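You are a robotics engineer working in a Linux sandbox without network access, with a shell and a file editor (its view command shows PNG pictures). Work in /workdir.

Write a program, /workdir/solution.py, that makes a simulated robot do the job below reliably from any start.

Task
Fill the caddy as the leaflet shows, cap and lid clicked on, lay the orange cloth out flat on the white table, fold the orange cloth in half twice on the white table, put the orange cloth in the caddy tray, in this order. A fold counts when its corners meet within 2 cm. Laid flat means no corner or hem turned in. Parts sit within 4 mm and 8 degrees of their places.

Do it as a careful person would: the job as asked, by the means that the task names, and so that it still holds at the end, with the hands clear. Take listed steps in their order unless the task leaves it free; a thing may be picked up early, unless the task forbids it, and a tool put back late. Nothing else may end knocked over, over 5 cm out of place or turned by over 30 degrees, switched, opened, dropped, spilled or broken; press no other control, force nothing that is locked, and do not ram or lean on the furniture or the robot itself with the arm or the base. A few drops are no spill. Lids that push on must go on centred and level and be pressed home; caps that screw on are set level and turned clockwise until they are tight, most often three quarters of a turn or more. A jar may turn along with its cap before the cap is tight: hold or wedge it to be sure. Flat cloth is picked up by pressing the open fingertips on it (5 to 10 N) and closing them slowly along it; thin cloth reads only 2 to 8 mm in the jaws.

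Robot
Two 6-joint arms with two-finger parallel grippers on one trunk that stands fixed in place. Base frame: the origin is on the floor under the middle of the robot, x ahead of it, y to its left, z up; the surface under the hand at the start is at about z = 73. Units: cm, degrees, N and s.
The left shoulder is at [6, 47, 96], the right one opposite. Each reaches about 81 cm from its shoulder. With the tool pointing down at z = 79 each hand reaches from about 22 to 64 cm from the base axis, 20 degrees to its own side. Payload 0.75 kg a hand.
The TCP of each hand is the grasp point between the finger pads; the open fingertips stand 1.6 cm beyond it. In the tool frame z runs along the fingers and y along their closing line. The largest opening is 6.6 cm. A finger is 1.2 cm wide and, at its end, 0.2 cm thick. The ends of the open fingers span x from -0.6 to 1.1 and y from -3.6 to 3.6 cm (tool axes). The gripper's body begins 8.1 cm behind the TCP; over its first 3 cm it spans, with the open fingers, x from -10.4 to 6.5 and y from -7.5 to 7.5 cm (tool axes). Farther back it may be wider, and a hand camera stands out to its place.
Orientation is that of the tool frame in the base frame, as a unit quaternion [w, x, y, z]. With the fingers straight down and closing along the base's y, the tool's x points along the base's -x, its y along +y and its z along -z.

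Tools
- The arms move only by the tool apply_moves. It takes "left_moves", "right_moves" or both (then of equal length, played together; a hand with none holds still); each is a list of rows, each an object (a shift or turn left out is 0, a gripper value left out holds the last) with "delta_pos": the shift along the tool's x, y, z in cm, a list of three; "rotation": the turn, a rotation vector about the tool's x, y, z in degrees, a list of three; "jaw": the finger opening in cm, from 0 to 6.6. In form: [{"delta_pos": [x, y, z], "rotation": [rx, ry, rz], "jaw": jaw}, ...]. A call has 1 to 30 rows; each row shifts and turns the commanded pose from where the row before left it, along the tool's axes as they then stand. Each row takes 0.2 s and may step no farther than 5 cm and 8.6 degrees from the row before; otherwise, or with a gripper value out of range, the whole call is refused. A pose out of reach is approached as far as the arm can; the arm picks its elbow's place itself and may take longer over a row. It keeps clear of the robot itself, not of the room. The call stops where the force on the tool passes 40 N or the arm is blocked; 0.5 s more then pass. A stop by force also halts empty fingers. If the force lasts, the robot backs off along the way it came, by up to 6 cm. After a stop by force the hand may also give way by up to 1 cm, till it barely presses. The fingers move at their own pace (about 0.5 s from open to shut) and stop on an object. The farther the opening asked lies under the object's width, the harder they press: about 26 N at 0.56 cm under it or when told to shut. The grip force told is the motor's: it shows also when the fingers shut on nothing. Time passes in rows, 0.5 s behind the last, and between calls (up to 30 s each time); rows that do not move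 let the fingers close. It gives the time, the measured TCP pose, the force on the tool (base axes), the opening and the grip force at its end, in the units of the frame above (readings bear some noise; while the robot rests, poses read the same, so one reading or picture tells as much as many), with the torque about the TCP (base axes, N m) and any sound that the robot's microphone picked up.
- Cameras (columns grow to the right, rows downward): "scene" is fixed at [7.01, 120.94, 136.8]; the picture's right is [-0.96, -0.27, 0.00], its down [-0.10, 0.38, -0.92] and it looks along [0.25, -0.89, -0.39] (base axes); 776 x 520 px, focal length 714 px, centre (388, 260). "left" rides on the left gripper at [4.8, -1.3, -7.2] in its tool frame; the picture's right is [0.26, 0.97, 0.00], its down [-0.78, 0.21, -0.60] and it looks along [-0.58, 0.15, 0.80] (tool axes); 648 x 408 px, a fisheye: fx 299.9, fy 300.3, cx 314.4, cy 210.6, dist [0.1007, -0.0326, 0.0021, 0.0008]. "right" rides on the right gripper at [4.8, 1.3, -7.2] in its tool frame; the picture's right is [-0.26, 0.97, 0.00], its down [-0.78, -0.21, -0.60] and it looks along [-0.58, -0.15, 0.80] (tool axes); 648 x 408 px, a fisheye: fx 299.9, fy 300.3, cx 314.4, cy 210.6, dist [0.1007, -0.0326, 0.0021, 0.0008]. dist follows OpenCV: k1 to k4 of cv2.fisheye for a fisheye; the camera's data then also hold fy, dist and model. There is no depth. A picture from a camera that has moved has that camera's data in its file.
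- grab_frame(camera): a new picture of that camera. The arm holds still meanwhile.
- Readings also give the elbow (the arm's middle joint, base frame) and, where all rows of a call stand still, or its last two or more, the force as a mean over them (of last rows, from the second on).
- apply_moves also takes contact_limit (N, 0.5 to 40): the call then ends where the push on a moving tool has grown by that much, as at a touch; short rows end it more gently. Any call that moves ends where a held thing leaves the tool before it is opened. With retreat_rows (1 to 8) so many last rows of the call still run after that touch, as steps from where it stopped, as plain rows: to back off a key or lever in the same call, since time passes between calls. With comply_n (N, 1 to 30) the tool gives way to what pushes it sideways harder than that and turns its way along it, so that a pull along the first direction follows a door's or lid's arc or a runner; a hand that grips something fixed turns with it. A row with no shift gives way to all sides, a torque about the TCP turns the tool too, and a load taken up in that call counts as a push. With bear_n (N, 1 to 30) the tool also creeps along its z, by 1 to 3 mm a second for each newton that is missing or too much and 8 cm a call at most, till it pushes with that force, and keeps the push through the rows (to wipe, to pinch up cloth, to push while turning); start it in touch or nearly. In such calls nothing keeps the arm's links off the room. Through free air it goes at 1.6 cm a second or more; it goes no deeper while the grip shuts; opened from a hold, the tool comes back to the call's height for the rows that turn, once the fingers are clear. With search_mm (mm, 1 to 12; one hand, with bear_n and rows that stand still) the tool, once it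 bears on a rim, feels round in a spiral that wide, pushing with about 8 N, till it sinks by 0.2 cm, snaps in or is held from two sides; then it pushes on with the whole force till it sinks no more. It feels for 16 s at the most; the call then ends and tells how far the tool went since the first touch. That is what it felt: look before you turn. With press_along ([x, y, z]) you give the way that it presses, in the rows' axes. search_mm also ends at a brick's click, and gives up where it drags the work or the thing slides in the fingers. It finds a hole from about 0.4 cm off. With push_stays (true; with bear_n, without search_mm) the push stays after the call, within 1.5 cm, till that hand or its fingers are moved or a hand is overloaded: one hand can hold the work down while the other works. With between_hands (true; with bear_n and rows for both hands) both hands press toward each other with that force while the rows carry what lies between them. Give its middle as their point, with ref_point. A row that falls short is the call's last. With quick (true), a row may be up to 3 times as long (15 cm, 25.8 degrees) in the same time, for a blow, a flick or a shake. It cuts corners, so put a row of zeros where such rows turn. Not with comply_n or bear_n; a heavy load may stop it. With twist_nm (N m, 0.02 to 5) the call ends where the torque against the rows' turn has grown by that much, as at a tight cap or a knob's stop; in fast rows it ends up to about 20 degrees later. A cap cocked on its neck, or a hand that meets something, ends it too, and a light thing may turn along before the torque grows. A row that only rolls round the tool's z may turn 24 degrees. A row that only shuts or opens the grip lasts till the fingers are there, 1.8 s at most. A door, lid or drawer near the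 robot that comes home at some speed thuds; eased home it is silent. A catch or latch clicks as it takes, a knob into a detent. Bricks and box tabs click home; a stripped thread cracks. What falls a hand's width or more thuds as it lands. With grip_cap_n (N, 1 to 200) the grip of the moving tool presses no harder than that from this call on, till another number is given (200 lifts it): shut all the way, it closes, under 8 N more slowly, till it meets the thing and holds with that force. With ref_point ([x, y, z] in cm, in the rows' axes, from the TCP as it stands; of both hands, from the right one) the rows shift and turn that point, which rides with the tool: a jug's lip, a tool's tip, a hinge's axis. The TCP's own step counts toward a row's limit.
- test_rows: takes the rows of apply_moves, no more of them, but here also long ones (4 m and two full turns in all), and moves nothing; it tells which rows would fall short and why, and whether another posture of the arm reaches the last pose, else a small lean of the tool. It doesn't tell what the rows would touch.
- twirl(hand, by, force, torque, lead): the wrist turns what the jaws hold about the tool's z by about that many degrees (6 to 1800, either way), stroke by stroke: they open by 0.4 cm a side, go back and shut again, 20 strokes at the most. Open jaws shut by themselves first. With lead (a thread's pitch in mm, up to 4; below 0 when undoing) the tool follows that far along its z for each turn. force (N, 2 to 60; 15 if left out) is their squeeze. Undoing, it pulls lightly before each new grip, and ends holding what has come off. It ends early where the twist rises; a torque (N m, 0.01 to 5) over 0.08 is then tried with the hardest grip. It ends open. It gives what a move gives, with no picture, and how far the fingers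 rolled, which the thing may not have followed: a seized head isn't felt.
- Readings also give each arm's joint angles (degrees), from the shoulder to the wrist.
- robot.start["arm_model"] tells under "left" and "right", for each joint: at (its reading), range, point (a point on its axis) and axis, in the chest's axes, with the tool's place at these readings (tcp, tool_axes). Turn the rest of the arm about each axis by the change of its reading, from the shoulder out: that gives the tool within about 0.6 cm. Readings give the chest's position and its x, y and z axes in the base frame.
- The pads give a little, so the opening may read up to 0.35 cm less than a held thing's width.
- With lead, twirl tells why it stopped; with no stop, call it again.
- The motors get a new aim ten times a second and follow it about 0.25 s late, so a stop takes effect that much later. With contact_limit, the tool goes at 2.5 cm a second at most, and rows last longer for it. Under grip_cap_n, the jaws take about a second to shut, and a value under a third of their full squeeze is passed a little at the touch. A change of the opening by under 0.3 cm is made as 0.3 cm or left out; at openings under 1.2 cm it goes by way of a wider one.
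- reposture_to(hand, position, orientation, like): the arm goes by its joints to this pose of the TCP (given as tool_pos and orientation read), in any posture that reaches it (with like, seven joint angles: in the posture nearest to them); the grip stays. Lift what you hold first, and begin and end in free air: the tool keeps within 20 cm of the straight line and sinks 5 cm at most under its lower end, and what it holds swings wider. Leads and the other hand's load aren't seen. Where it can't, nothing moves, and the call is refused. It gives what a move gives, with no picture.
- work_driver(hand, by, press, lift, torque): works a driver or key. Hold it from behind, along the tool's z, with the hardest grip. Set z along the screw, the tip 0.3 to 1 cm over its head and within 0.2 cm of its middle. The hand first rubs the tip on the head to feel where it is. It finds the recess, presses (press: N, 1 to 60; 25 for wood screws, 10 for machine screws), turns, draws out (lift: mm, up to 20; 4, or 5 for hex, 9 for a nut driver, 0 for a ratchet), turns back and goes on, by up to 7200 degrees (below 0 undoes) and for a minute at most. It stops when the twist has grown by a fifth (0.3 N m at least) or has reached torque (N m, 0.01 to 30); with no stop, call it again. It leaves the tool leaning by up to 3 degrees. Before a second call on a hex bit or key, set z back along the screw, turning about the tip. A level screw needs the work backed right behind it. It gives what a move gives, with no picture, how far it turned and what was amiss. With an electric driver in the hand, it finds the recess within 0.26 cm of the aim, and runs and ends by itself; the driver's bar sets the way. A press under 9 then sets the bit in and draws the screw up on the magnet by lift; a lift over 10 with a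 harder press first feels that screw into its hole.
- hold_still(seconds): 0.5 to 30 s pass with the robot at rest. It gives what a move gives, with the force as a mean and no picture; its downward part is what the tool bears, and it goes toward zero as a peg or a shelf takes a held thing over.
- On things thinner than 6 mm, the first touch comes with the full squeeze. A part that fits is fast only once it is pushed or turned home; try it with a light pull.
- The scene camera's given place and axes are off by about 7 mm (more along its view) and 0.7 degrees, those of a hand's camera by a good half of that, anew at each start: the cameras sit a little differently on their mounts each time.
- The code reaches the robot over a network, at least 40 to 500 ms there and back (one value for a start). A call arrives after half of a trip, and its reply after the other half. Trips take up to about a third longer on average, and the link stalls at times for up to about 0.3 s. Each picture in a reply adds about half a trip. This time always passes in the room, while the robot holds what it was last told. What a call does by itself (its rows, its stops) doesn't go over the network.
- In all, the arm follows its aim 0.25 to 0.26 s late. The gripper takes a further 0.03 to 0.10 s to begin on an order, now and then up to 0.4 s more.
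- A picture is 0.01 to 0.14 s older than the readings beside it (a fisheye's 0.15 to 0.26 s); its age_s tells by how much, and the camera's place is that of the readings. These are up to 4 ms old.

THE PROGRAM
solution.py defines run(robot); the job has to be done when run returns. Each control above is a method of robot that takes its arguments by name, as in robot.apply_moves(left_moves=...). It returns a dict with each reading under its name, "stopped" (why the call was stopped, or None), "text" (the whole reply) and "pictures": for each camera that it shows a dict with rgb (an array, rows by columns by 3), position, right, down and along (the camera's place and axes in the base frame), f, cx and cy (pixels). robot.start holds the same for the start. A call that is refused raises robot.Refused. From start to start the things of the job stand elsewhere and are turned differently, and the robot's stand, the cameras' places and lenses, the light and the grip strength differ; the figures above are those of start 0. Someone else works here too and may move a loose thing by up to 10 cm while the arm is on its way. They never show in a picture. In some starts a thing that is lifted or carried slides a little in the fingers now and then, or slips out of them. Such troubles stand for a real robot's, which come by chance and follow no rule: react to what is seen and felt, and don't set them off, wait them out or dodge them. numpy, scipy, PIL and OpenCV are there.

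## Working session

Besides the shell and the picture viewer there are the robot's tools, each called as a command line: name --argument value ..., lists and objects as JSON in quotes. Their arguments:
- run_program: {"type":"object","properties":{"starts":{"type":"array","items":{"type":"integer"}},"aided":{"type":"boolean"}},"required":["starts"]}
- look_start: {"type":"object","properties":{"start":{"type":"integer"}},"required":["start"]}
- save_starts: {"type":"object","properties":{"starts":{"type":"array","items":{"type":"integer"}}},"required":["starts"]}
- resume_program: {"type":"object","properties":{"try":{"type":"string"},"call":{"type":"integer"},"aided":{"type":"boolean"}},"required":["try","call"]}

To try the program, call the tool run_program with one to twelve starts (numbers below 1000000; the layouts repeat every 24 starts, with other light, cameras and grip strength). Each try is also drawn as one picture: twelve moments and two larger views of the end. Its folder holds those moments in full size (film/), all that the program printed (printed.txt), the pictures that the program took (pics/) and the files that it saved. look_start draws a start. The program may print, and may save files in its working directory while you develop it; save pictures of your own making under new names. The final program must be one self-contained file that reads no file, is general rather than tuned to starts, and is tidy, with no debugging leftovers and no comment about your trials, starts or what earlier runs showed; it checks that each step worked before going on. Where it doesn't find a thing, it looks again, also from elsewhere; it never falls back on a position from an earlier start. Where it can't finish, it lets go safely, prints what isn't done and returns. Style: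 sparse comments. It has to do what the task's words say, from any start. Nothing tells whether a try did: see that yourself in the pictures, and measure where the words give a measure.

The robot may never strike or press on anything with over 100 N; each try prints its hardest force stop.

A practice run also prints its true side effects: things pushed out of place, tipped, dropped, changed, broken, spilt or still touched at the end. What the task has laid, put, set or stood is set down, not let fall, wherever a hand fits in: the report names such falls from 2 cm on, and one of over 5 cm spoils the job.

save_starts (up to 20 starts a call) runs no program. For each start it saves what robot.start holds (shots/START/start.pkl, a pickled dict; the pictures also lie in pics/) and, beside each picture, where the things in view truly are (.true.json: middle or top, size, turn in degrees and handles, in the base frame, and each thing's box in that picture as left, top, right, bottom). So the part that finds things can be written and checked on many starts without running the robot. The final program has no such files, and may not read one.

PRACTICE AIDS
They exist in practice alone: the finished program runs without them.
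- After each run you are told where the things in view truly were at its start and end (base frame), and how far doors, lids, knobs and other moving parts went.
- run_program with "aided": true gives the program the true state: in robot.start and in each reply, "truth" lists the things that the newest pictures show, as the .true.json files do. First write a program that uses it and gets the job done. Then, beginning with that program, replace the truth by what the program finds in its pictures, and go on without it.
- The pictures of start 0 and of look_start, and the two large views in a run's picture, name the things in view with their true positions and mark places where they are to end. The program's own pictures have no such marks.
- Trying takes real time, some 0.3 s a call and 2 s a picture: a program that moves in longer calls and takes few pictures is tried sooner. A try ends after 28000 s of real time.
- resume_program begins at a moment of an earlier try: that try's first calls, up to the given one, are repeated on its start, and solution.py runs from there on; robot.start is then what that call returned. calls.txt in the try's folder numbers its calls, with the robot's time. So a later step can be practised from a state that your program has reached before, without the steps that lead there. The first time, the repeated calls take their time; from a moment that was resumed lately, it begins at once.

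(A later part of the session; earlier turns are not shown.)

```bash
cd /workdir; wc -l src/*.py; ls runs | tail -20
```

```text
    80 src/a_core.py
   135 src/b_view.py
   355 src/c_models.py
   310 src/d_arm.py
   150 src/e_cell.py
   137 src/f_sheet.py
   502 src/g_cloth.py
   210 src/h_fold.py
   317 src/i_fill.py
  2196 total
046_start110
047_start110
048_start110
049_start110
050_start110
051_start110
052_start110
053_start110
054_start113
054_start114
054_start115
054_start116
054_start117
054_start118
054_start119
054_start120
054_start121
054_start122
054_start123
054_start124
```

```bash
cd /workdir; cat src/h_fold.py
```

```text
# ---------------------------------------------------------------- folding it and putting it away

class Folding(Spreading):
    INSET = 2.8
    # the way of a hem that is turned over: how far across, and how high as a share of the half that is folded
    ARC = (0, 0.16), (0.1, 0.42), (0.16, 0.54), (0.27, 0.75), (0.5, 1.1), (0.68, 0.98), (0.85, 0.64)

    def far_hems(self, sheet, corners, layers):
        """The far hems and the near corners, if both hands can take hold. Close together, they stand back to back."""
        near_right, near_left, far_right, far_left = corners
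        inward = unit(near_left + near_right - far_left - far_right)
        hems = [Hem(arm, sheet, corner, arm.sign * across(inward), inward, layers=layers, inset=self.INSET)
                for arm, corner in zip(self.cell.arms, (far_left, far_right))]
        if layers > 1:
            hems[0].wanted, hems[1].wanted = (self.INSET, 3.5), (2.2, 2.5)
            hems[0].facing, hems[1].facing = 90, -90
        return inward[0] < -0.95 and self.plan(hems) and (hems, [near_left, near_right])

    def left_behind(self, hem):
        """Whether a layer still lies on the table beyond a hem that was just lifted."""
        out, aside = np.mgrid[3.8:7.5:0.2, -2.4:2.2:0.2]
        points = hem.arm.tip[:2] - out[..., None] * hem.inward + aside[..., None] * hem.along
        shown = Sheet.cloth_in(hem.arm.look(), np.dstack([points, np.full(out.shape, TABLE + hem.level + 0.2)]))
        self.note_step('land low', (shown > 0.42).sum() * 0.04, np.isnan(shown).sum() * 0.04)
        return (shown > 0.42).sum() * 0.2 ** 2 > 1.5

    def turn_over(self, hems, targets):
        """Carries hems over till their corners lie on the targets. Gives whether they lie smooth; None if it gave up."""
        if not self.take(hems):
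            return None
        out = -hems[0].inward * max(0.5, max(self.front + 1.5, 28) - min(target[0] for target in targets))
        targets, layers = [target + out for target in targets], hems[0].layers

        def poses(over, height, droop=0.0, drawn=1):
            goals = {}
            for hem, target in zip(hems, targets):
                start = hem.pin + drawn * out
                p = start + over * (target + hem.inset * hem.along + (0.2 - hem.depth) * hem.inward - start)
                z = max(height * (SIDE / 2 - hem.depth), 1.0 + 0.2 * hem.layers) + droop
                goals[hem.arm] = hem.pose(p, z, -min(8 + 7 * over, 5 * (p[0] - 27)), *hem.bearing(over))
            return parted(goals, 0.7)

        def through(way, drawn=1):
            way = [poses(*point, 0.8, drawn) for point in way]
            self.cell.go({hem.arm: [goals[hem.arm] for goals in way] for hem in hems}, step=2.2, rest=1)
            return self.holding(hems)

        def put_back(way):
            self.note_step('LEFT BEHIND')
            through([*way[::-1], (-0.03, 0)], 0)
            self.cell.play({hem.arm: hem.combing(-1) for hem in hems})

        if layers > 1 and (not through(self.ARC[:3], 0) or self.left_behind(hems[0])):
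            return put_back(self.ARC[:2])
        for way in (self.ARC[:-1], self.ARC[-1:]):
            if not through(way):
                return put_back(self.ARC[:-1])
            for k, hem in enumerate(hems):
                seen = Sheet([hem.arm.look()], level=TABLE + hem.level + 0.15 * layers).corner_near(targets[k], 4)
                self.note_step('land %s target %s seen %s' % (hems[k].arm.side[0], targets[k].round(1), seen and (seen.p.round(1), round(seen.angle))))
                targets[k] = seen.p if seen and abs(seen.angle - 90) < 20 else targets[k]
        self.cell.creep(poses(0.98, 0.36), 1.2)
        self.cell.creep(poses(1, 0.27), 0.6)
        self.note_step('over', [tip_of(q).round(1) for q in poses(1, 0.27).values()])
        for share in (0.8, 1):
            self.cell.go({arm: [raised(arm.aim, share * min(0, tip_of(q)[2] - arm.tip[2]))] for arm, q in poses(1, 0).items()}, step=0.6)
        self.note_step('down', [tip_of(q).round(1) for q in poses(1, 0).values()])
        self.cell.play({hem.arm: hem.combing(1) for hem in hems})
        self.note_step('released')
        self.middle = np.mean(targets, 0) - SIDE / 4 * hems[0].inward
        return all(self.groom(hem.arm, target, unit(hem.along - hem.inward), 2 * layers, 3, smooth) < 2.6
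                   for hem, target, smooth in zip(hems, targets, (0.6, 0.6) if layers == 1 else (1.0, 1.7)))

    def slide(self, arm, start, goal, yaw, by=0.0, opening=6.6):
        """Stands the open fingertips on the folded cloth, slides them to a point and turns them by an angle."""
        def on_way(share, z):
            return tip_pose(at(start + min(1, 1.6 * share) * (goal - start), z), yaw + share * by, 12 * toward(yaw + share * by))

        self.cell.park(*[other for other in self.cell.arms if other is not arm])
        arm.go(on_way(0, 90), on_way(0, TABLE + 4.5), step=4.8, jaw=opening)
        arm.creep(on_way(0, TABLE + 1.5), 0.9)
        arm.press(12, rest=4)
        self.note_step('slide0', arm.tip.round(1), arm.now[3:].round(1))
        z, steps = tip_of(arm.aim)[2], int(max(norm(goal - start) / 0.7, abs(by) / 6.5)) + 2
        self.cell.press({arm: arm.rows([on_way(min(1, k / steps), z) for k in range(1, steps + 2)])}, 12)
        self.cell.press({arm: arm.rows([arm.aim + np.r_[s * (goal - arm.tip[:2]), 0, 0, 0, 0] for s in (0.4, 0.8, 1.1, 1.1)])}, 12)
        self.note_step('slide1', arm.tip.round(1), arm.now[3:].round(1))
        arm.go(raised(arm.aim, 2), raised(arm.aim, 7), step=1.5)
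        self.middle = goal

    def folded(self, sheet, length, slack=0.0):
        """Whether the outline is that of an evenly folded cloth."""
        a, b, c, _ = box_of(sheet)
        short, long = sorted((norm(b - a), norm(c - a)))
        self.note_step('box %.2f x %.2f fill %.3f' % (long, short, sheet.area / short / long))
        return (-2.2 - slack < long - length < 1.8 + slack and -2 - slack < short - SIDE / 2 < 1.5 + slack
                and sheet.area > 0.82 * short * long)

    def first_hems(self, sheet):
        placed = abs(sheet.middle[1] - self.centre_for(SIDE)) < 5 and sheet.middle[0] < self.front + 20
        return placed and self.far_hems(sheet, in_order(sheet.quad()[0]), 1)

    def first_fold(self):
        smooth = self.turn_over(*self.lay_flat(self.first_hems))
        self.doubtful = self.middle[0] - SIDE / 4 if smooth is not None else None
        self.note_step('FOLD1', smooth)
        return smooth

    def strip_place(self):
        """Where the left hand can stand nearly upright at the folded cloth's far end, which it must to take both layers."""
        x = max(37.5, self.front + 9.5)

        def reaches(arm, y, yaw, pitch):
            return arm.spare(tip_pose(vec(x + 12.5, y, TABLE - 1), yaw, pitch * toward(yaw) - (3, 0))) > 1.2

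        y = next((y for y in np.arange(0, 7, 0.5)
                  if reaches(self.left, y + 4, 90, -6) or not reaches(self.right, y - 3, -110, -32)), 7)
        return vec(x, max(y, self.right_end + 13))

    def second_fold(self):
        """Slides the folded cloth round till it points away from the robot, and folds it again."""
        goal, depths, wanted, play = self.strip_place(), [3.5, 4.2, 3.2, 3.8], [], 10.0
        while depths and len(wanted) < 8:
            sheet = self.survey()
            if not self.folded(sheet, SIDE, 0.6 * bool(wanted)):
                return False
            near_right, near_left, far_right, far_left = corners = box_of(sheet)
            by = -((heading(max(near_left - near_right, far_right - near_right, key=norm)) + 45) % 180 - 45)
            fold = abs(by) < 8 + 3 * len(wanted) and norm(sheet.middle - goal) < 3.5 and self.far_hems(sheet, corners, 2)
            if fold and fold[0][0].stance.pitch >= -4 - 4 * len(wanted):
                loose = fold[0][0]
                short = self.groom(self.left, far_left, unit(loose.inward + loose.along), 2, 1, 1.0)
                loose.wanted = self.INSET + 0.4 * min(short, 1.5), depths.pop(0) + 0.4 * min(short, 1.5)
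                smooth = self.turn_over(*fold)
                self.note_step('FOLD2', smooth)
                if smooth is not None:
                    return smooth
            else:
                if wanted and 4 < abs(wanted[-1]) < 45:  # the cloth gives before it turns; by how much is learnt
                    play = np.clip(play + 0.8 * by * np.sign(wanted[-1]), 0, 35)
                twist = by / 0.8 + play * np.clip(by / 6, -1, 1)
                self.slide(self.left, sheet.middle, goal + capped(goal - sheet.middle, 1.0) * bool(wanted), -80 - by, twist)
                wanted.append(by)
                self.doubtful = None
        return False

    def stow(self, sheet):
        """Takes the cloth by its last fold and trails it over the tray's wall."""
        loose, _, corner, other = box_of(sheet)
        inward, arm = unit(loose - corner), self.right
        self.cell.park(self.left)
        self.cell.find_caddy(arm)
        caddy = self.cell.caddy
        turned = wrap(caddy.yaw + 90 - heading(inward))
        hem = Hem(arm, sheet, corner, unit(other - corner), inward, turned, 4, inset=norm(other - corner) / 2, depth=3.0)
        if not self.plan([hem]) or not self.take([hem]):
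            return
        x, start = hem.inset - norm(other - corner) / 2, arm.tip[:2]
        arm.go(*[hem.pose(start - out * inward + side * across(inward), z, 8, share * turned)
                 for out, side, z, share in ((1, 0, 3, 0), (2, 0, 8, 0), (1, 1, 12, 0.5), (1, 5, 10, 1))], step=2)
        self.note_step('stow up')
        end = max(-6.5, 6.5 - norm(loose - corner) + hem.depth)
        for ahead, z in ((min(20, caddy.local(arm.tip)[1] - 4), 7), (9, 6.5), (1, 5.5), (max(end - 1.5, -7), 4)):
            self.middle = arm.tip[:2] + (0, 5)
            if not self.holding([hem]):
                return
            arm.go(hem.pose(caddy.world([x, ahead, 0]), z, 25, turned, 14), step=2.2)
            self.note_step('trail')
        arm.creep(hem.pose(caddy.world([x, end, 0]), 2.4, 25, turned, 14), 0.8)
        self.note_step('stow down', caddy.local(arm.tip))
        self.let_go([hem], -toward(caddy.yaw + 90) / 2)

    def in_tray(self):
        """The cloth's outline if it lies in the tray. Where it rests on the wall, it is slid off it."""
        arm = self.right
        for tries_left in (2, 1, 0):
            view = self.cell.look_from(arm, arm.viewing(self.cell.caddy.origin, 32, 0))
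            sheet, caddy = Sheet([view], level=TABLE + 1.2), self.cell.caddy.seen_in(view, 1.5, 0.7)
            caddy = caddy if caddy and caddy.share > 0.5 else self.cell.caddy
            if not sheet.found or np.abs(caddy.local(at(sheet.middle, TABLE))).max() > 7:
                return None
            outline = (sheet.outline - caddy.origin[:2]) @ caddy.R[:2, :2]
            self.note_step('landed in tray', outline.min(0), outline.max(0), caddy.share if caddy is not self.cell.caddy else 0)
            self.middle = sheet.middle
            if np.abs(outline).max() < Caddy.HALF - (0.3 if tries_left else -0.5):
                return sheet
            if tries_left:
                shift = -0.6 * caddy.R[:2, :2] @ (outline.min(0) + outline.max(0))
                start = caddy.origin[:2] + capped(sheet.middle - caddy.origin[:2], 3)
                self.slide(arm, start, start + capped(shift, 5), caddy.yaw + 90, opening=4.5)
        return None

    def put_away(self):
        for _ in range(4):
            sheet = self.survey()
            if not self.folded(sheet, SIDE / 2, 0.4):
                return False
            self.stow(sheet)
            sheet = self.in_tray()
            if sheet:
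                return self.folded(sheet, SIDE / 2, 1.5)
        return False

    def finish(self):
        for _ in range(10):
            if self.first_fold() and self.second_fold() and self.put_away():
                return
        raise Trouble('the cloth would not fold evenly')
```

```bash
cd /workdir; cat src/g_cloth.py
```

```text
# ---------------------------------------------------------------- taking hold of the cloth

Stance = collections.namedtuple('Stance', 'cost q shut skew pitch opening')


class Grip:
    """A hand's hold near a corner of the cloth. along leads from the corner along an edge, inward away from that edge.

    skew is how far the fingers' closing line is turned for the sake of reach, spin how far the cloth is turned once lifted.
    """

    def __init__(self, arm, sheet, corner, along, inward, spin=0.0, layers=1):
        self.arm, self.sheet, self.corner, self.along, self.inward = arm, sheet, corner, along, inward
        self.spin, self.layers, self.stance, self.facing = spin, layers, None, -45 * arm.sign

    def follow(self, sheet, within):
        if sheet.found:
            seen = sheet.corner_near(self.corner, within)
            self.sheet, self.corner = sheet, seen.p if seen else self.corner

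    def stances(self, balls, front, attempt):
        """Poses on the table that are within reach and clear of the balls, near the one chosen before if there is one."""
        arm, stances = self.arm, []
        balls = sunk(balls[np.linalg.norm(balls[:, :2] - self.corner, axis=1) < 28], 0, 4)
        spare, room = (0.4, 0.5) if self.stance else (1.0, 0.9)
        for skew in self.SKEWS:
            closing = self.closing() + skew
            middle, opening, misfit = self.place(toward(closing), attempt)
            if misfit > 7 or middle[0] - opening / 2 * abs(toward(closing)[0]) < front + 0.3:
                continue
            for yaw in (arm.yaw_at(middle, closing + s) for s in (-90, 90)):
                twist = abs(self.hanging_yaw(yaw, skew) - self.facing)
                if twist > 150 or self.stance and abs(yaw - self.stance.q[3]) > 35:
                    continue
                for pitch in range(-36, 37, 4):
                    q, shut = (tip_pose(at(middle + shift * toward(closing), TABLE), yaw, pitch * toward(yaw) + roll * toward(closing))
                               for shift, roll in ((0, self.roll(opening, attempt)),
                                                   (self.pull(opening), self.roll(0, attempt) + self.DEFLECTION)))
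                    if (all(arm.spare(raised(p, -1)) > spare for p in (q, shut))
                            and min(clearance(q, opening, balls), clearance(shut, 0, balls)) > room):
                        stances.append(Stance(misfit + 0.025 * abs(pitch) + 0.02 * abs(skew) + 0.006 * twist,
                                              q, shut, skew, pitch, opening))
        return stances

    def hanging_yaw(self, yaw, skew):
        return yaw + self.spin

    def line(self):
        return toward(self.closing() + self.stance.skew)

    def rolled(self, q, by, shift=0.0):
        return tip_pose(tip_of(q) + at(shift * self.line(), 0), q[3], q[4:] + by * self.line())

    def roll(self, gap, attempt):
        return 0.0

    def pull(self, opening):
        return 0.0

    def pinned(self):
        return None

    def shutting(self, shares, attempt):
        """Rows that narrow the opening to shares of what it is."""
        arm, q = self.arm, self.arm.aim
        actual = (arm.now[4:] - self.stance.pitch * toward(self.stance.q[3])) @ self.line()
        poses = [self.rolled(q, self.roll(arm.gap * s, attempt) + self.DEFLECTION * (1 - s) - actual, self.pull(arm.gap) * (1 - s))
                 for s in shares]
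        return [dict(row, jaw=float(arm.gap * s)) for row, s in zip(arm.rows(poses), shares)]

    def chewing(self):
        """Rows that twist the shut fingers to and fro, which flattens a stiff roll of cloth between them."""
        q = self.arm.aim
        return self.arm.rows([tip_pose(tip_of(q), q[3] + by, q[4:]) for by in (8, 16, 8, 0, -8, -16, -8, 0, 0)], 0)


class Pinch(Grip):
    """Both fingertips stand on the cloth, at least a margin inside its outline, and gather its top layer."""
    SKEWS, FORCE, PARTING, DEFLECTION = range(-90, 90, 15), 8, 4.5, 0

    def __init__(self, *args, margin=0.7, **more):
        super().__init__(*args, **more)
        self.margin = margin

    def closing(self):
        return heading(self.along)

    def place(self, line, attempt):
        opening = 4.0 + 0.5 * attempt
        middles = self.corner + np.moveaxis(np.mgrid[-9:9.1:0.25, -9:9.1:0.25], 0, -1).reshape(-1, 2)
        inside = np.min([self.sheet.depth(middles + s * (opening / 2 + 0.1) * line + t * across(line))
                         for s in (-1, 1) for t in (-0.5, 0.5)], axis=0)
        costs = np.linalg.norm(middles - self.corner - self.along, axis=1) + 5 * np.maximum(self.margin + 0.2 * attempt - inside, 0)
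        return middles[costs.argmin()], opening, costs.min() - 1.5 * (self.margin - 0.7)


class Hem(Grip):
    """One finger pins the cloth while the other, on the table, pushes its edge up between them."""
    SKEWS, FORCE, PARTING, DEFLECTION, THICK, MARGIN = range(-40, 41, 10), 14, 1.7, 2, 0.11, 1.0

    def __init__(self, *args, inset=1.7, depth=2.3, **more):
        super().__init__(*args, **more)
        self.wanted, self.inset, self.depth, self.level, self.pin = (inset, depth), inset, depth, 0.0, None

    def closing(self):
        return heading(self.inward)

    def hanging_yaw(self, yaw, skew):
        return yaw - skew + self.spin

    def roll(self, gap, attempt):
        """The lean that keeps the outer finger on the table while the inner one stands on the cloth."""
        return min(7.0, math.degrees(self.THICK * self.layers / max(gap, 1.6))) + (0, -1.5, 2)[attempt]

    def pull(self, opening):
        """How far the hand moves inward as it shuts. More than keeps the inner finger still takes the lower layers too."""
        return opening * {1: 0.5, 2: 0.6, 4: 0.72}[self.layers]

    def to_edge(self, pin, line):
        steps = np.arange(0, 6, 0.05)
        inside = np.max([self.sheet.depth(pin - steps[:, None] * line + t * across(line)) for t in (-0.6, 0, 0.6)], 0)
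        return steps[np.argmax(np.r_[inside[:-1] < 0, True])]

    def place(self, line, attempt):
        inset, depth = self.wanted
        pins = self.corner + depth * self.inward + np.arange(inset, inset + 5, 0.2)[:, None] * self.along
        k = int(np.argmax(self.sheet.depth(pins) > 1.0))
        opening = self.to_edge(pins[k], line) + self.MARGIN
        return pins[k] - opening / 2 * line, opening, 2 + 0.2 * k if 2.4 < opening < 6.3 else math.inf

    def pinned(self):
        """Notes which point of the cloth the inner finger stands on. Gives the shift that the hand needs, if any."""
        arm, line, opening = self.arm, self.line(), self.stance.opening
        self.level = 0.6 * (arm.tip[2] - TABLE - 0.1 * self.layers)
        self.follow(Sheet(*self.sheet.groups, [arm.look()], level=arm.tip[2]), 1.5)
        self.pin = arm.tip[:2] + opening / 2 * line
        self.depth, self.inset = (self.pin - self.corner) @ self.inward, (self.pin - self.corner) @ self.along
        margin, aside = opening - self.to_edge(self.pin, line), max(self.wanted[0] - self.inset, 0)
        self.margin_note = margin
        if abs(margin - self.MARGIN) > 0.75 or aside > 0.7:
            return capped((margin - self.MARGIN) * line + aside * self.along, 1.5)

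    def bearing(self, over):
        """The turn and the pitch on the way over. They keep the wrist in range and the target in view."""
        outward, share = self.arm.sign * self.stance.q[3] > 0, min(1, 1.5 * over)
        turned = -18 if outward else np.interp(over, (0.85, 0.98), (-18, 0))
        pitch = self.stance.pitch + share * ((-15 if outward else 6) - self.stance.pitch)
        return share * (turned * self.arm.sign - self.stance.skew), pitch

    def combing(self, sign):
        """Rows that let a hem go and comb it down with one finger, inward or, with a negative sign, outward."""
        q, stroke = self.arm.aim, (self.depth + 1.5) / 3.8 * (sign * self.inward - 0.2 * self.along)
        upright = (q[4:] @ toward(q[3])) * toward(q[3])
        way = (0, 0, 1), (0.2, 0, 1.8), (0.7, 0, 3), (1.3, 0, 4.2), (2, 0, 4.2), (2.7, 0, 4.2), (3.4, 0, 4.2), (3.8, 1, 4.2), (3.8, 4, 4.2)
        poses = [tip_pose(tip_of(q) + at(ahead * stroke, up), q[3], q[4:] + min(1, k / 4) * (upright - q[4:]))
                 for k, (ahead, up, _) in enumerate(way)]
        return [dict(row, jaw=float(gap)) for row, (_, _, gap) in zip(self.arm.rows([self.arm.eased(q, 0.3) for q in poses]), way)]

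    def pose(self, p, z, lean, turned=0.0, pitch=None):
        """The hand over a point, leaned inward and turned from the way it took hold, and pitched as the reach asks."""
        yaw, line = self.stance.q[3] + turned, toward(self.closing() + self.stance.skew + turned)
        wanted = self.stance.pitch if pitch is None else pitch
        poses = [tip_pose(at(p, TABLE + self.level + z), yaw, lean * line + pitch * toward(yaw))
                 for pitch in sorted(range(-40, 41, 2), key=lambda pitch: abs(pitch - wanted))]
        return next((q for q in poses if self.arm.spare(q) > 0.7), max(poses, key=self.arm.spare))


class Wipe(Grip):
    """One finger pins the cloth some way inward of a point while the other, opening just above it, strokes over that point."""
    SKEWS, FORCE, DEFLECTION = range(-30, 31, 15), 8, 0

    def __init__(self, arm, point, inward):
        super().__init__(arm, None, point, None, inward)

    def closing(self):
        return heading(self.inward)

    def place(self, line, attempt):
        return self.corner + 1.2 * line, 6.2, 0

    def stances(self, balls, front, attempt):
        self.facing = self.arm.aim[3]
        return super().stances(balls, front - 4, attempt)

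    def roll(self, gap, attempt):
        return -4.0

    def pull(self, opening):
        return opening / 2 - 0.3

    def opening(self):
        actual = (self.arm.now[4:] - self.stance.pitch * toward(self.stance.q[3])) @ self.line()
        gaps = np.r_[np.linspace(0.6, self.stance.opening, 9), self.stance.opening]
        poses = [self.rolled(self.arm.aim, self.roll(gap, 0) - actual, -self.pull(gap)) for gap in gaps]
        return [dict(row, jaw=float(gap)) for row, gap in zip(self.arm.rows(poses), gaps)]


class Handling:
    def __init__(self, cell):
        self.cell, self.left, self.right = cell, cell.left, cell.right
        self.middle, self.front = vec(46, cell.caddy.origin[1] + 26), None

    def survey(self):
        """The cloth's outline from high up, with both hands clear of it."""
        for attempt in range(4):
            target = at(np.clip(self.middle, (36, -14), (50, 14)), TABLE)
            self.cell.go({arm: [raised(arm.aim, max(0, 82 - arm.aim[2])), arm.viewing(target, 48, -85 * arm.sign, (0, -7 * arm.sign))]
                          for arm in self.cell.arms}, step=4.8, jaw=6.6, rest=1)
            self.views = [[self.right.look()]]
            sheet = Sheet(*self.views)
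            if not sheet.whole or self.front is None:
                self.views.insert(0, [self.left.look()])
                sheet = Sheet(*self.views)
            if self.front is None:
                self.front, _, self.right_end, self.left_end = self.cell.free_table(sum(self.views, self.cell.views))
            if sheet.found and (sheet.whole or attempt):
                self.middle = sheet.middle
                return sheet
            self.middle = sheet.middle if sheet.found else vec(40, (-14, 14, 0, 0)[attempt])
        raise Trouble('the cloth was not found')

    def plan(self, grips, held=(), attempt=0):
        """Chooses the grips' stances so that the hands also keep clear of each other. Tells whether there are any."""
        balls, options = np.vstack([self.cell.obstacles()] + [hand_balls(grip.arm.now) for grip in held]), []
        for grip in grips:
            options.append(grip.stances(balls, self.front, attempt))
            if not options[-1]:
                return False
        costs = sum(np.ix_(*[[stance.cost for stance in stances] for stances in options]))
        if len(grips) > 1:
            opened = np.array([sunk(hand_balls(stance.q), -3, 0, 3) for stance in options[1]])
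            shut = np.array([hand_balls(stance.shut) for stance in options[1]])
            room = np.array([np.minimum(clearance(stance.q, stance.opening, opened), clearance(stance.shut, 0, shut))
                             for stance in options[0]])
            costs = costs + np.where(room > 0.5, 0.5 * np.maximum(2 - room, 0), math.inf)
        if costs.min() == math.inf:
            return False
        for grip, stances, k in zip(grips, options, np.unravel_index(costs.argmin(), costs.shape)):
            grip.stance = stances[k]
        return True

    def hover(self, grips):
        ways = {}
        for grip in grips:
            over = grip.arm.eased(raised(grip.stance.q, 7))
            ways[grip.arm] = [grip.arm.eased(raised(over, np.clip(grip.arm.aim[2] - over[2], 0, 9))), over]
        self.cell.go(ways, step=4.8, jaw=4.5, rest=1)

    def close(self, grips, attempt):
        """Stands the open fingertips down, presses and shuts them slowly, with all hands at once."""
        cell = self.cell
        poses = {grip.arm: grip.stance.q for grip in grips}
        cell.go({arm: [raised(q, 3.2)] for arm, q in poses.items()}, jaw={grip.arm: grip.stance.opening for grip in grips})
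        cell.creep({arm: raised(q, 0.9) for arm, q in poses.items()}, 0.7, False)
        for grip in grips:
            for tries_left in (2, 1, 0):
                grip.arm.press(grip.FORCE + attempt, rest=4)
                shift = grip.pinned()
                if shift is None or not tries_left:
                    break
                self.note_step('repin', shift, grip.margin_note)
                q = tip_pose(grip.arm.tip + at(shift, 0), grip.stance.q[3], grip.stance.q[4:])
                grip.arm.creep(raised(grip.arm.now, 1.2), 0.7, False)
                grip.arm.creep(raised(q, 1.2), 0.7, False)
                grip.arm.creep(raised(q, 0.2), 0.5, False)
        for _ in range(3):
            shares = np.r_[np.linspace(1, 0, int(max(arm.gap for arm in poses) / 0.45) + 2)[1:], 0, 0]
            stopped = cell.press({grip.arm: grip.shutting(shares, attempt) for grip in grips},
                                 float(np.mean([grip.FORCE for grip in grips])) + attempt)
            if stopped in (None, 'out of reach'):
                break
        if stopped:
            cell.play({arm: [{'jaw': 0.0}] * 3 for arm in poses})
        thick = [grip for grip in grips if grip.arm.gap > 0.42 and grip.layers < 4]
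        if thick:
            self.note_step('chew')
        if thick and cell.press({grip.arm: grip.chewing() for grip in thick}, 6):
            cell.play({arm: [{'jaw': 0.0}] * 2 for arm in poses})

    def wipe(self, arm, point, inward):
        grip = Wipe(arm, point, inward)
        if self.plan([grip]):
            start = grip.stance.shut
            arm.go(arm.eased(raised(start, np.clip(arm.aim[2] - start[2], 4, 16))), raised(start, 3.5), step=4.8, jaw=0.6)
            arm.creep(raised(start, 1), 0.7, False)
            arm.press(grip.FORCE, rest=5)
            self.note_step('wipe0', point.round(1), grip.stance.skew, grip.stance.pitch)
            self.cell.press({arm: grip.opening()}, grip.FORCE)
            arm.go(raised(arm.aim, 2), raised(arm.aim, 5), step=2)
        else:
            self.note_step('no wipe')

    def groom(self, arm, corner, inward, layers, rounds, smooth=0.6):
        """Strokes the top layer out toward a corner till it lies smooth. Gives how far in it is still creased."""
        self.cell.park(*[other for other in self.cell.arms if other is not arm])
        for k in range(rounds + 1):
            arm.go(raised(arm.aim, max(0, TABLE + 6 - arm.tip[2])),
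                   arm.eased(arm.viewing(at(corner + 3 * inward, TABLE), 21, -45 * arm.sign)), step=4.8, jaw=6.6, rest=1)
            sheet = Sheet([arm.look()], level=TABLE + 0.1 + 0.12 * layers)
            if not sheet.found:
                return SIDE
            seen = sheet.corner_near(corner, 2.5)
            corner = seen.p if seen and abs(seen.angle - 90) < 20 else corner
            creased = sheet.creased(corner, inward)
            self.note_step('landed %s %d' % (arm.side[0], k), corner.round(1), bool(seen), 'creased', creased)
            if k == rounds or creased < (1.4 if k else smooth):
                return creased
            way = toward(heading(inward) + (0, 20, -20)[k])
            for back in np.arange(math.ceil(max(0, 1.414 * creased - 3.3) / 3.3), -1, -1) * 3.3:
                self.wipe(arm, corner + back * way, way)

    def take(self, grips):
        """Looks closely and takes hold; a hand that misses tries again. Tells whether all hands hold the cloth."""
        held, empty = [], grips
        for attempt in range(3):
            self.hover(empty)
            expected = [grip.corner for grip in empty]
            for grip in empty:
                grip.follow(Sheet(*self.views, [grip.arm.look()], level=TABLE + 0.15 * grip.layers), 3.0)
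            moved = max(norm(grip.corner - corner) for grip, corner in zip(empty, expected))
            if not self.plan(empty, held, attempt):
                self.note_step('no plan' if attempt or moved > 1.8 else 'old plan', moved)
                if attempt or moved > 1.8:
                    break
            self.close(empty, attempt)
            for grip in empty:
                self.note_grasp(grip, attempt)
            held = [grip for grip in grips if 0.07 < grip.arm.gap < 1.6]
            empty = [grip for grip in grips if grip not in held]
            if not empty:
                return True
            self.cell.go({grip.arm: [raised(grip.arm.aim, 2)] for grip in empty}, jaw=2.0)
        self.let_go(held, vec(0, 0))
        return False

    def holding(self, grips):
        return all(grip.arm.gap > 0.07 for grip in grips)

    def let_go(self, grips, away):
        """Opens a little and draws the fingers back along themselves, then up."""
        if grips:
            self.cell.play({grip.arm: [{'jaw': float(j), 'delta_pos': [0, 0, -0.002]} for j in np.linspace(1, grip.PARTING, 3)]
                            for grip in grips})
            self.cell.go({grip.arm: [raised(grip.arm.aim + np.r_[at(out * away, 0) - back * axes(grip.arm.aim)[:, 2], 0, 0, 0], up)
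                                     for back, out, up in ((1, 0.9, 0), (2.5, 1.5, 0.5), (2.5, 1.5, 4.5))] for grip in grips}, step=1.5)

    def note_grasp(self, *a):
        pass

    def note_step(self, *a):
        pass


# ---------------------------------------------------------------- laying it out

class Spreading(Handling):
    def __init__(self, cell):
        super().__init__(cell)
        self.doubtful, self.hems_only, self.lifts, self.chance = None, False, 0, np.random.default_rng(1)

    def centre_for(self, width):
        """Where along the table a cloth of some width is within both hands' reach and clear of other things."""
        low, high = self.right_end + width / 2 + (6.5 if width < 31 else 9), self.left_end - width / 2 - 4
        return float(np.clip(1, low, high)) if low < high else (low + high) / 2

    def pairs(self, sheet, daring, stuck=False):
        """Grips for both hands to lift the cloth by, the likeliest first."""
        options, share = [], sheet.area / SIDE ** 2
        for a, b in itertools.permutations(sheet.corners, 2):
            length, line, edge = norm(b.p - a.p), unit(b.p - a.p), sheet.between(a, b)
            stray = np.abs((edge - a.p) @ across(line)).max()
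            doubtful = self.doubtful is not None and max(abs(c.p[0] - self.doubtful) for c in (a, b)) < 6
            if share > 0.4 and 16 < length < SIDE + 2.5 and stray < 2.5 and len(edge) * sheet.STEP < 1.3 * length:
                score = (2 + (0.15 if share > 0.62 else 0.04) * min(length - 26, 0) + 0.4 * (a.trueness + b.trueness)
                         - 0.1 * stray - (0.35 if share > 0.62 else 1) * doubtful)
                ends = [(a, line, across(line)), (b, -line, across(line))]
            elif length > 11 and a.index < b.index:
                score = (length / 40 - 0.35 * doubtful
                         + sum(0.2 * np.clip((130 - c.angle) / 40, 0, 1) - 0.06 * min(c.blunt, 2) for c in (a, b)))
                ends = [(c, c.sides[0], across(c.sides[0])) if c.runs[0] > c.runs[1] else (c, c.sides[1], -across(c.sides[1]))
                        for c in (a, b)]
            else:
                continue
            options.append((score + 0.15 * abs(line[1]) + daring * self.chance.normal(), ends))

        def grip(arm, hems, spin, corner, *ways):
            if hems and (self.hems_only or share > 0.62 and corner.trueness > 0.3):
                return Hem(arm, sheet, corner.p, *ways, spin)
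            return Pinch(arm, sheet, corner.p, *ways, spin, margin=3.0 if stuck and corner.angle > 70 else 0.7)

        choices = [(score + hems * (0.6 if share > 0.9 else 0.01), hems, sorted(ends, key=lambda end: -end[0].p[1]))
                   for score, ends in sorted(options, key=lambda option: -option[0])[:8]
                   for hems in {False, self.hems_only or share > 0.62}]
        for _, hems, ends in sorted(choices, key=lambda choice: -choice[0]):
            for a, b in (ends, ends[::-1]):
                spin = wrap(90 - heading(a[0].p - b[0].p))
                if abs(spin) < 105:
                    yield [grip(arm, hems, spin, *end) for arm, end in zip(self.cell.arms, (a, b))]

    def abreast(self, grips, span, x, z):
        """Poses of both hands that hold the cloth across the table, leaned apart as far as they need to be."""
        y = self.centre_for(span + 3.5)
        return parted({g.arm: g.arm.tip_at(vec(x, y + g.arm.sign * span / 2, TABLE + z), g.hanging_yaw(g.stance.q[3], g.stance.skew))
                       for g in grips}, 2)

    def carry(self, grips, span, way, step=3.0):
        poses = [self.abreast(grips, span, self.front + x, z) for x, z in way]
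        return self.cell.go({grip.arm: [p[grip.arm] for p in poses] for grip in grips}, step) is None and self.holding(grips)

    def lift(self, grips, span):
        """Raises both hands and turns them about their middle till they are abreast."""
        goals, start = self.abreast(grips, span, self.front + 7, 30), (self.left.tip + self.right.tip) / 2
        shift, ways = sum(map(tip_of, goals.values())) / 2 - start, {}
        for grip in grips:
            q, ways[grip.arm] = grip.arm.aim, []
            for share, z in ((0, 8), (0.25, 18), (0.5, 24), (0.75, 28)):
                R = turn([0, 0, share * grip.spin])
                tip = at(start + share * shift + R @ (grip.arm.tip - start), grip.arm.tip[2] + z)
                ways[grip.arm].append(tip_pose(tip, q[3] + share * grip.spin, R[:2, :2] @ q[4:]))
            ways[grip.arm].append(goals[grip.arm])
        self.cell.go(ways)

    def spread(self, grips):
        """Lifts the cloth, draws it taut, and trails it over the table's edge, which wipes it smooth."""
        span = norm((self.left.tip - self.right.tip)[:2]) - 0.5
        self.lift(grips, span)
        while span < 35 and self.holding(grips):
            wanted = span + 2.2
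            self.carry(grips, wanted, [(7, 30)])
            span = min(wanted, norm(self.left.tip - self.right.tip) + 0.5)
            if wanted - span > 0.7:
                span -= 1.1
                break
        self.note_step('taut', span)
        end = np.interp(span, (28, 32), (SIDE - 0.6, 22))
        if self.holding(grips) and self.carry(grips, span, [(-4, 30), (-4, 30), (-4, 30), (-4, 13)], 2.5):
            self.note_step('hang')
            self.carry(grips, span, [(8, 10), (end - 8, 5.5), (end - 2.5, 2), (end, 0.8)])
            self.note_step('laid')
        else:
            self.carry(grips, span, [(4, 28), (end - 4, 1)])
        self.doubtful, self.middle = self.front + end, vec(self.front + 16, self.centre_for(span + 3.5))
        self.let_go(grips, vec(1, 0))

    def shake_out(self, sheet):
        """Lifts the cloth by one corner and trails it across the middle of the table."""
        corners = sorted(sheet.corners, key=lambda c: c.angle + 15 * self.chance.normal())
        grips = [(Hem if self.hems_only else Pinch)(arm, sheet, c.p, c.sides[0], across(c.sides[0]))
                 for c in corners for arm in sorted(self.cell.arms, key=lambda arm: -arm.sign * c.p[1])]
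        grip = next((grip for grip in grips if self.plan([grip])), None)
        if grip is None:
            return False
        arm, y = grip.arm, self.centre_for(36)
        self.cell.park(*[other for other in self.cell.arms if other is not arm])
        if not self.take([grip]):
            return False
        way = [arm.tip_at(vec(self.front + x, y + arm.sign * side, TABLE + z))
               for x, side, z in ((17, -8, 38), (17, -6, 31), (15, 7, 17), (14, 14, 4), (14, 15, 0.6))]
        arm.go(raised(arm.aim, 8), raised(arm.aim, 22), *way)
        self.let_go([grip], vec(0, arm.sign))
        self.doubtful, self.middle = None, vec(self.front + 15, y)
        return True

    def is_flat(self, sheet, slack=0.0):
        corners, stray = sheet.quad()
        if stray > 1.5 + slack or sheet.area < (0.96 - 0.05 * slack) * SIDE ** 2:
            return False
        sides, diagonals = (np.linalg.norm(corners - np.roll(corners, k, 0), axis=1) for k in (1, 2))
        return (sides.min() > SIDE - 1.9 - slack and diagonals.min() > 1.414 * SIDE - 2.4 - slack
                and corners[:, 0].min() > self.front - 1.2)

    def tidied(self, sheet):
        """A cloth that lies nearly flat, with its corners stroked out."""
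        if sheet.quad()[1] > 3 or sheet.area < 0.88 * SIDE ** 2:
            return sheet
        near_right, near_left, far_right, far_left = box_of(sheet)
        for arm, corner in ((self.left, far_left), (self.left, near_left), (self.right, near_right), (self.right, far_right)):
            self.groom(arm, corner, unit(sheet.middle - corner), 1, 2)
        return self.survey()

    def lay_flat(self, ready):
        """Lifts and lays the cloth till it lies flat and ready(sheet) gives something, which is returned."""
        areas = []
        for lift in range(30 - self.lifts):
            sheet = self.tidied(self.survey())
            areas.append(sheet.area / SIDE ** 2)
            result = self.is_flat(sheet, min(0.4, 0.2 * sum(area > 0.9 for area in areas[:-1]))) and ready(sheet)
            if result:
                return result
            self.lifts += 1
            stuck = len(areas) > 2 and 0.42 < min(areas[-3:]) and max(areas[-3:]) < 0.56
            grips = next((pair for pair in self.pairs(sheet, min(0.03 * lift, 0.3), stuck) if self.plan(pair)), None)
            if grips and self.take(grips):
                self.spread(grips)
                areas, self.hems_only = [] if stuck else areas, False
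            elif not grips and self.shake_out(sheet):
                self.hems_only = False
            else:
                self.hems_only = not self.hems_only
        raise Trouble('the cloth would not lie flat')
```

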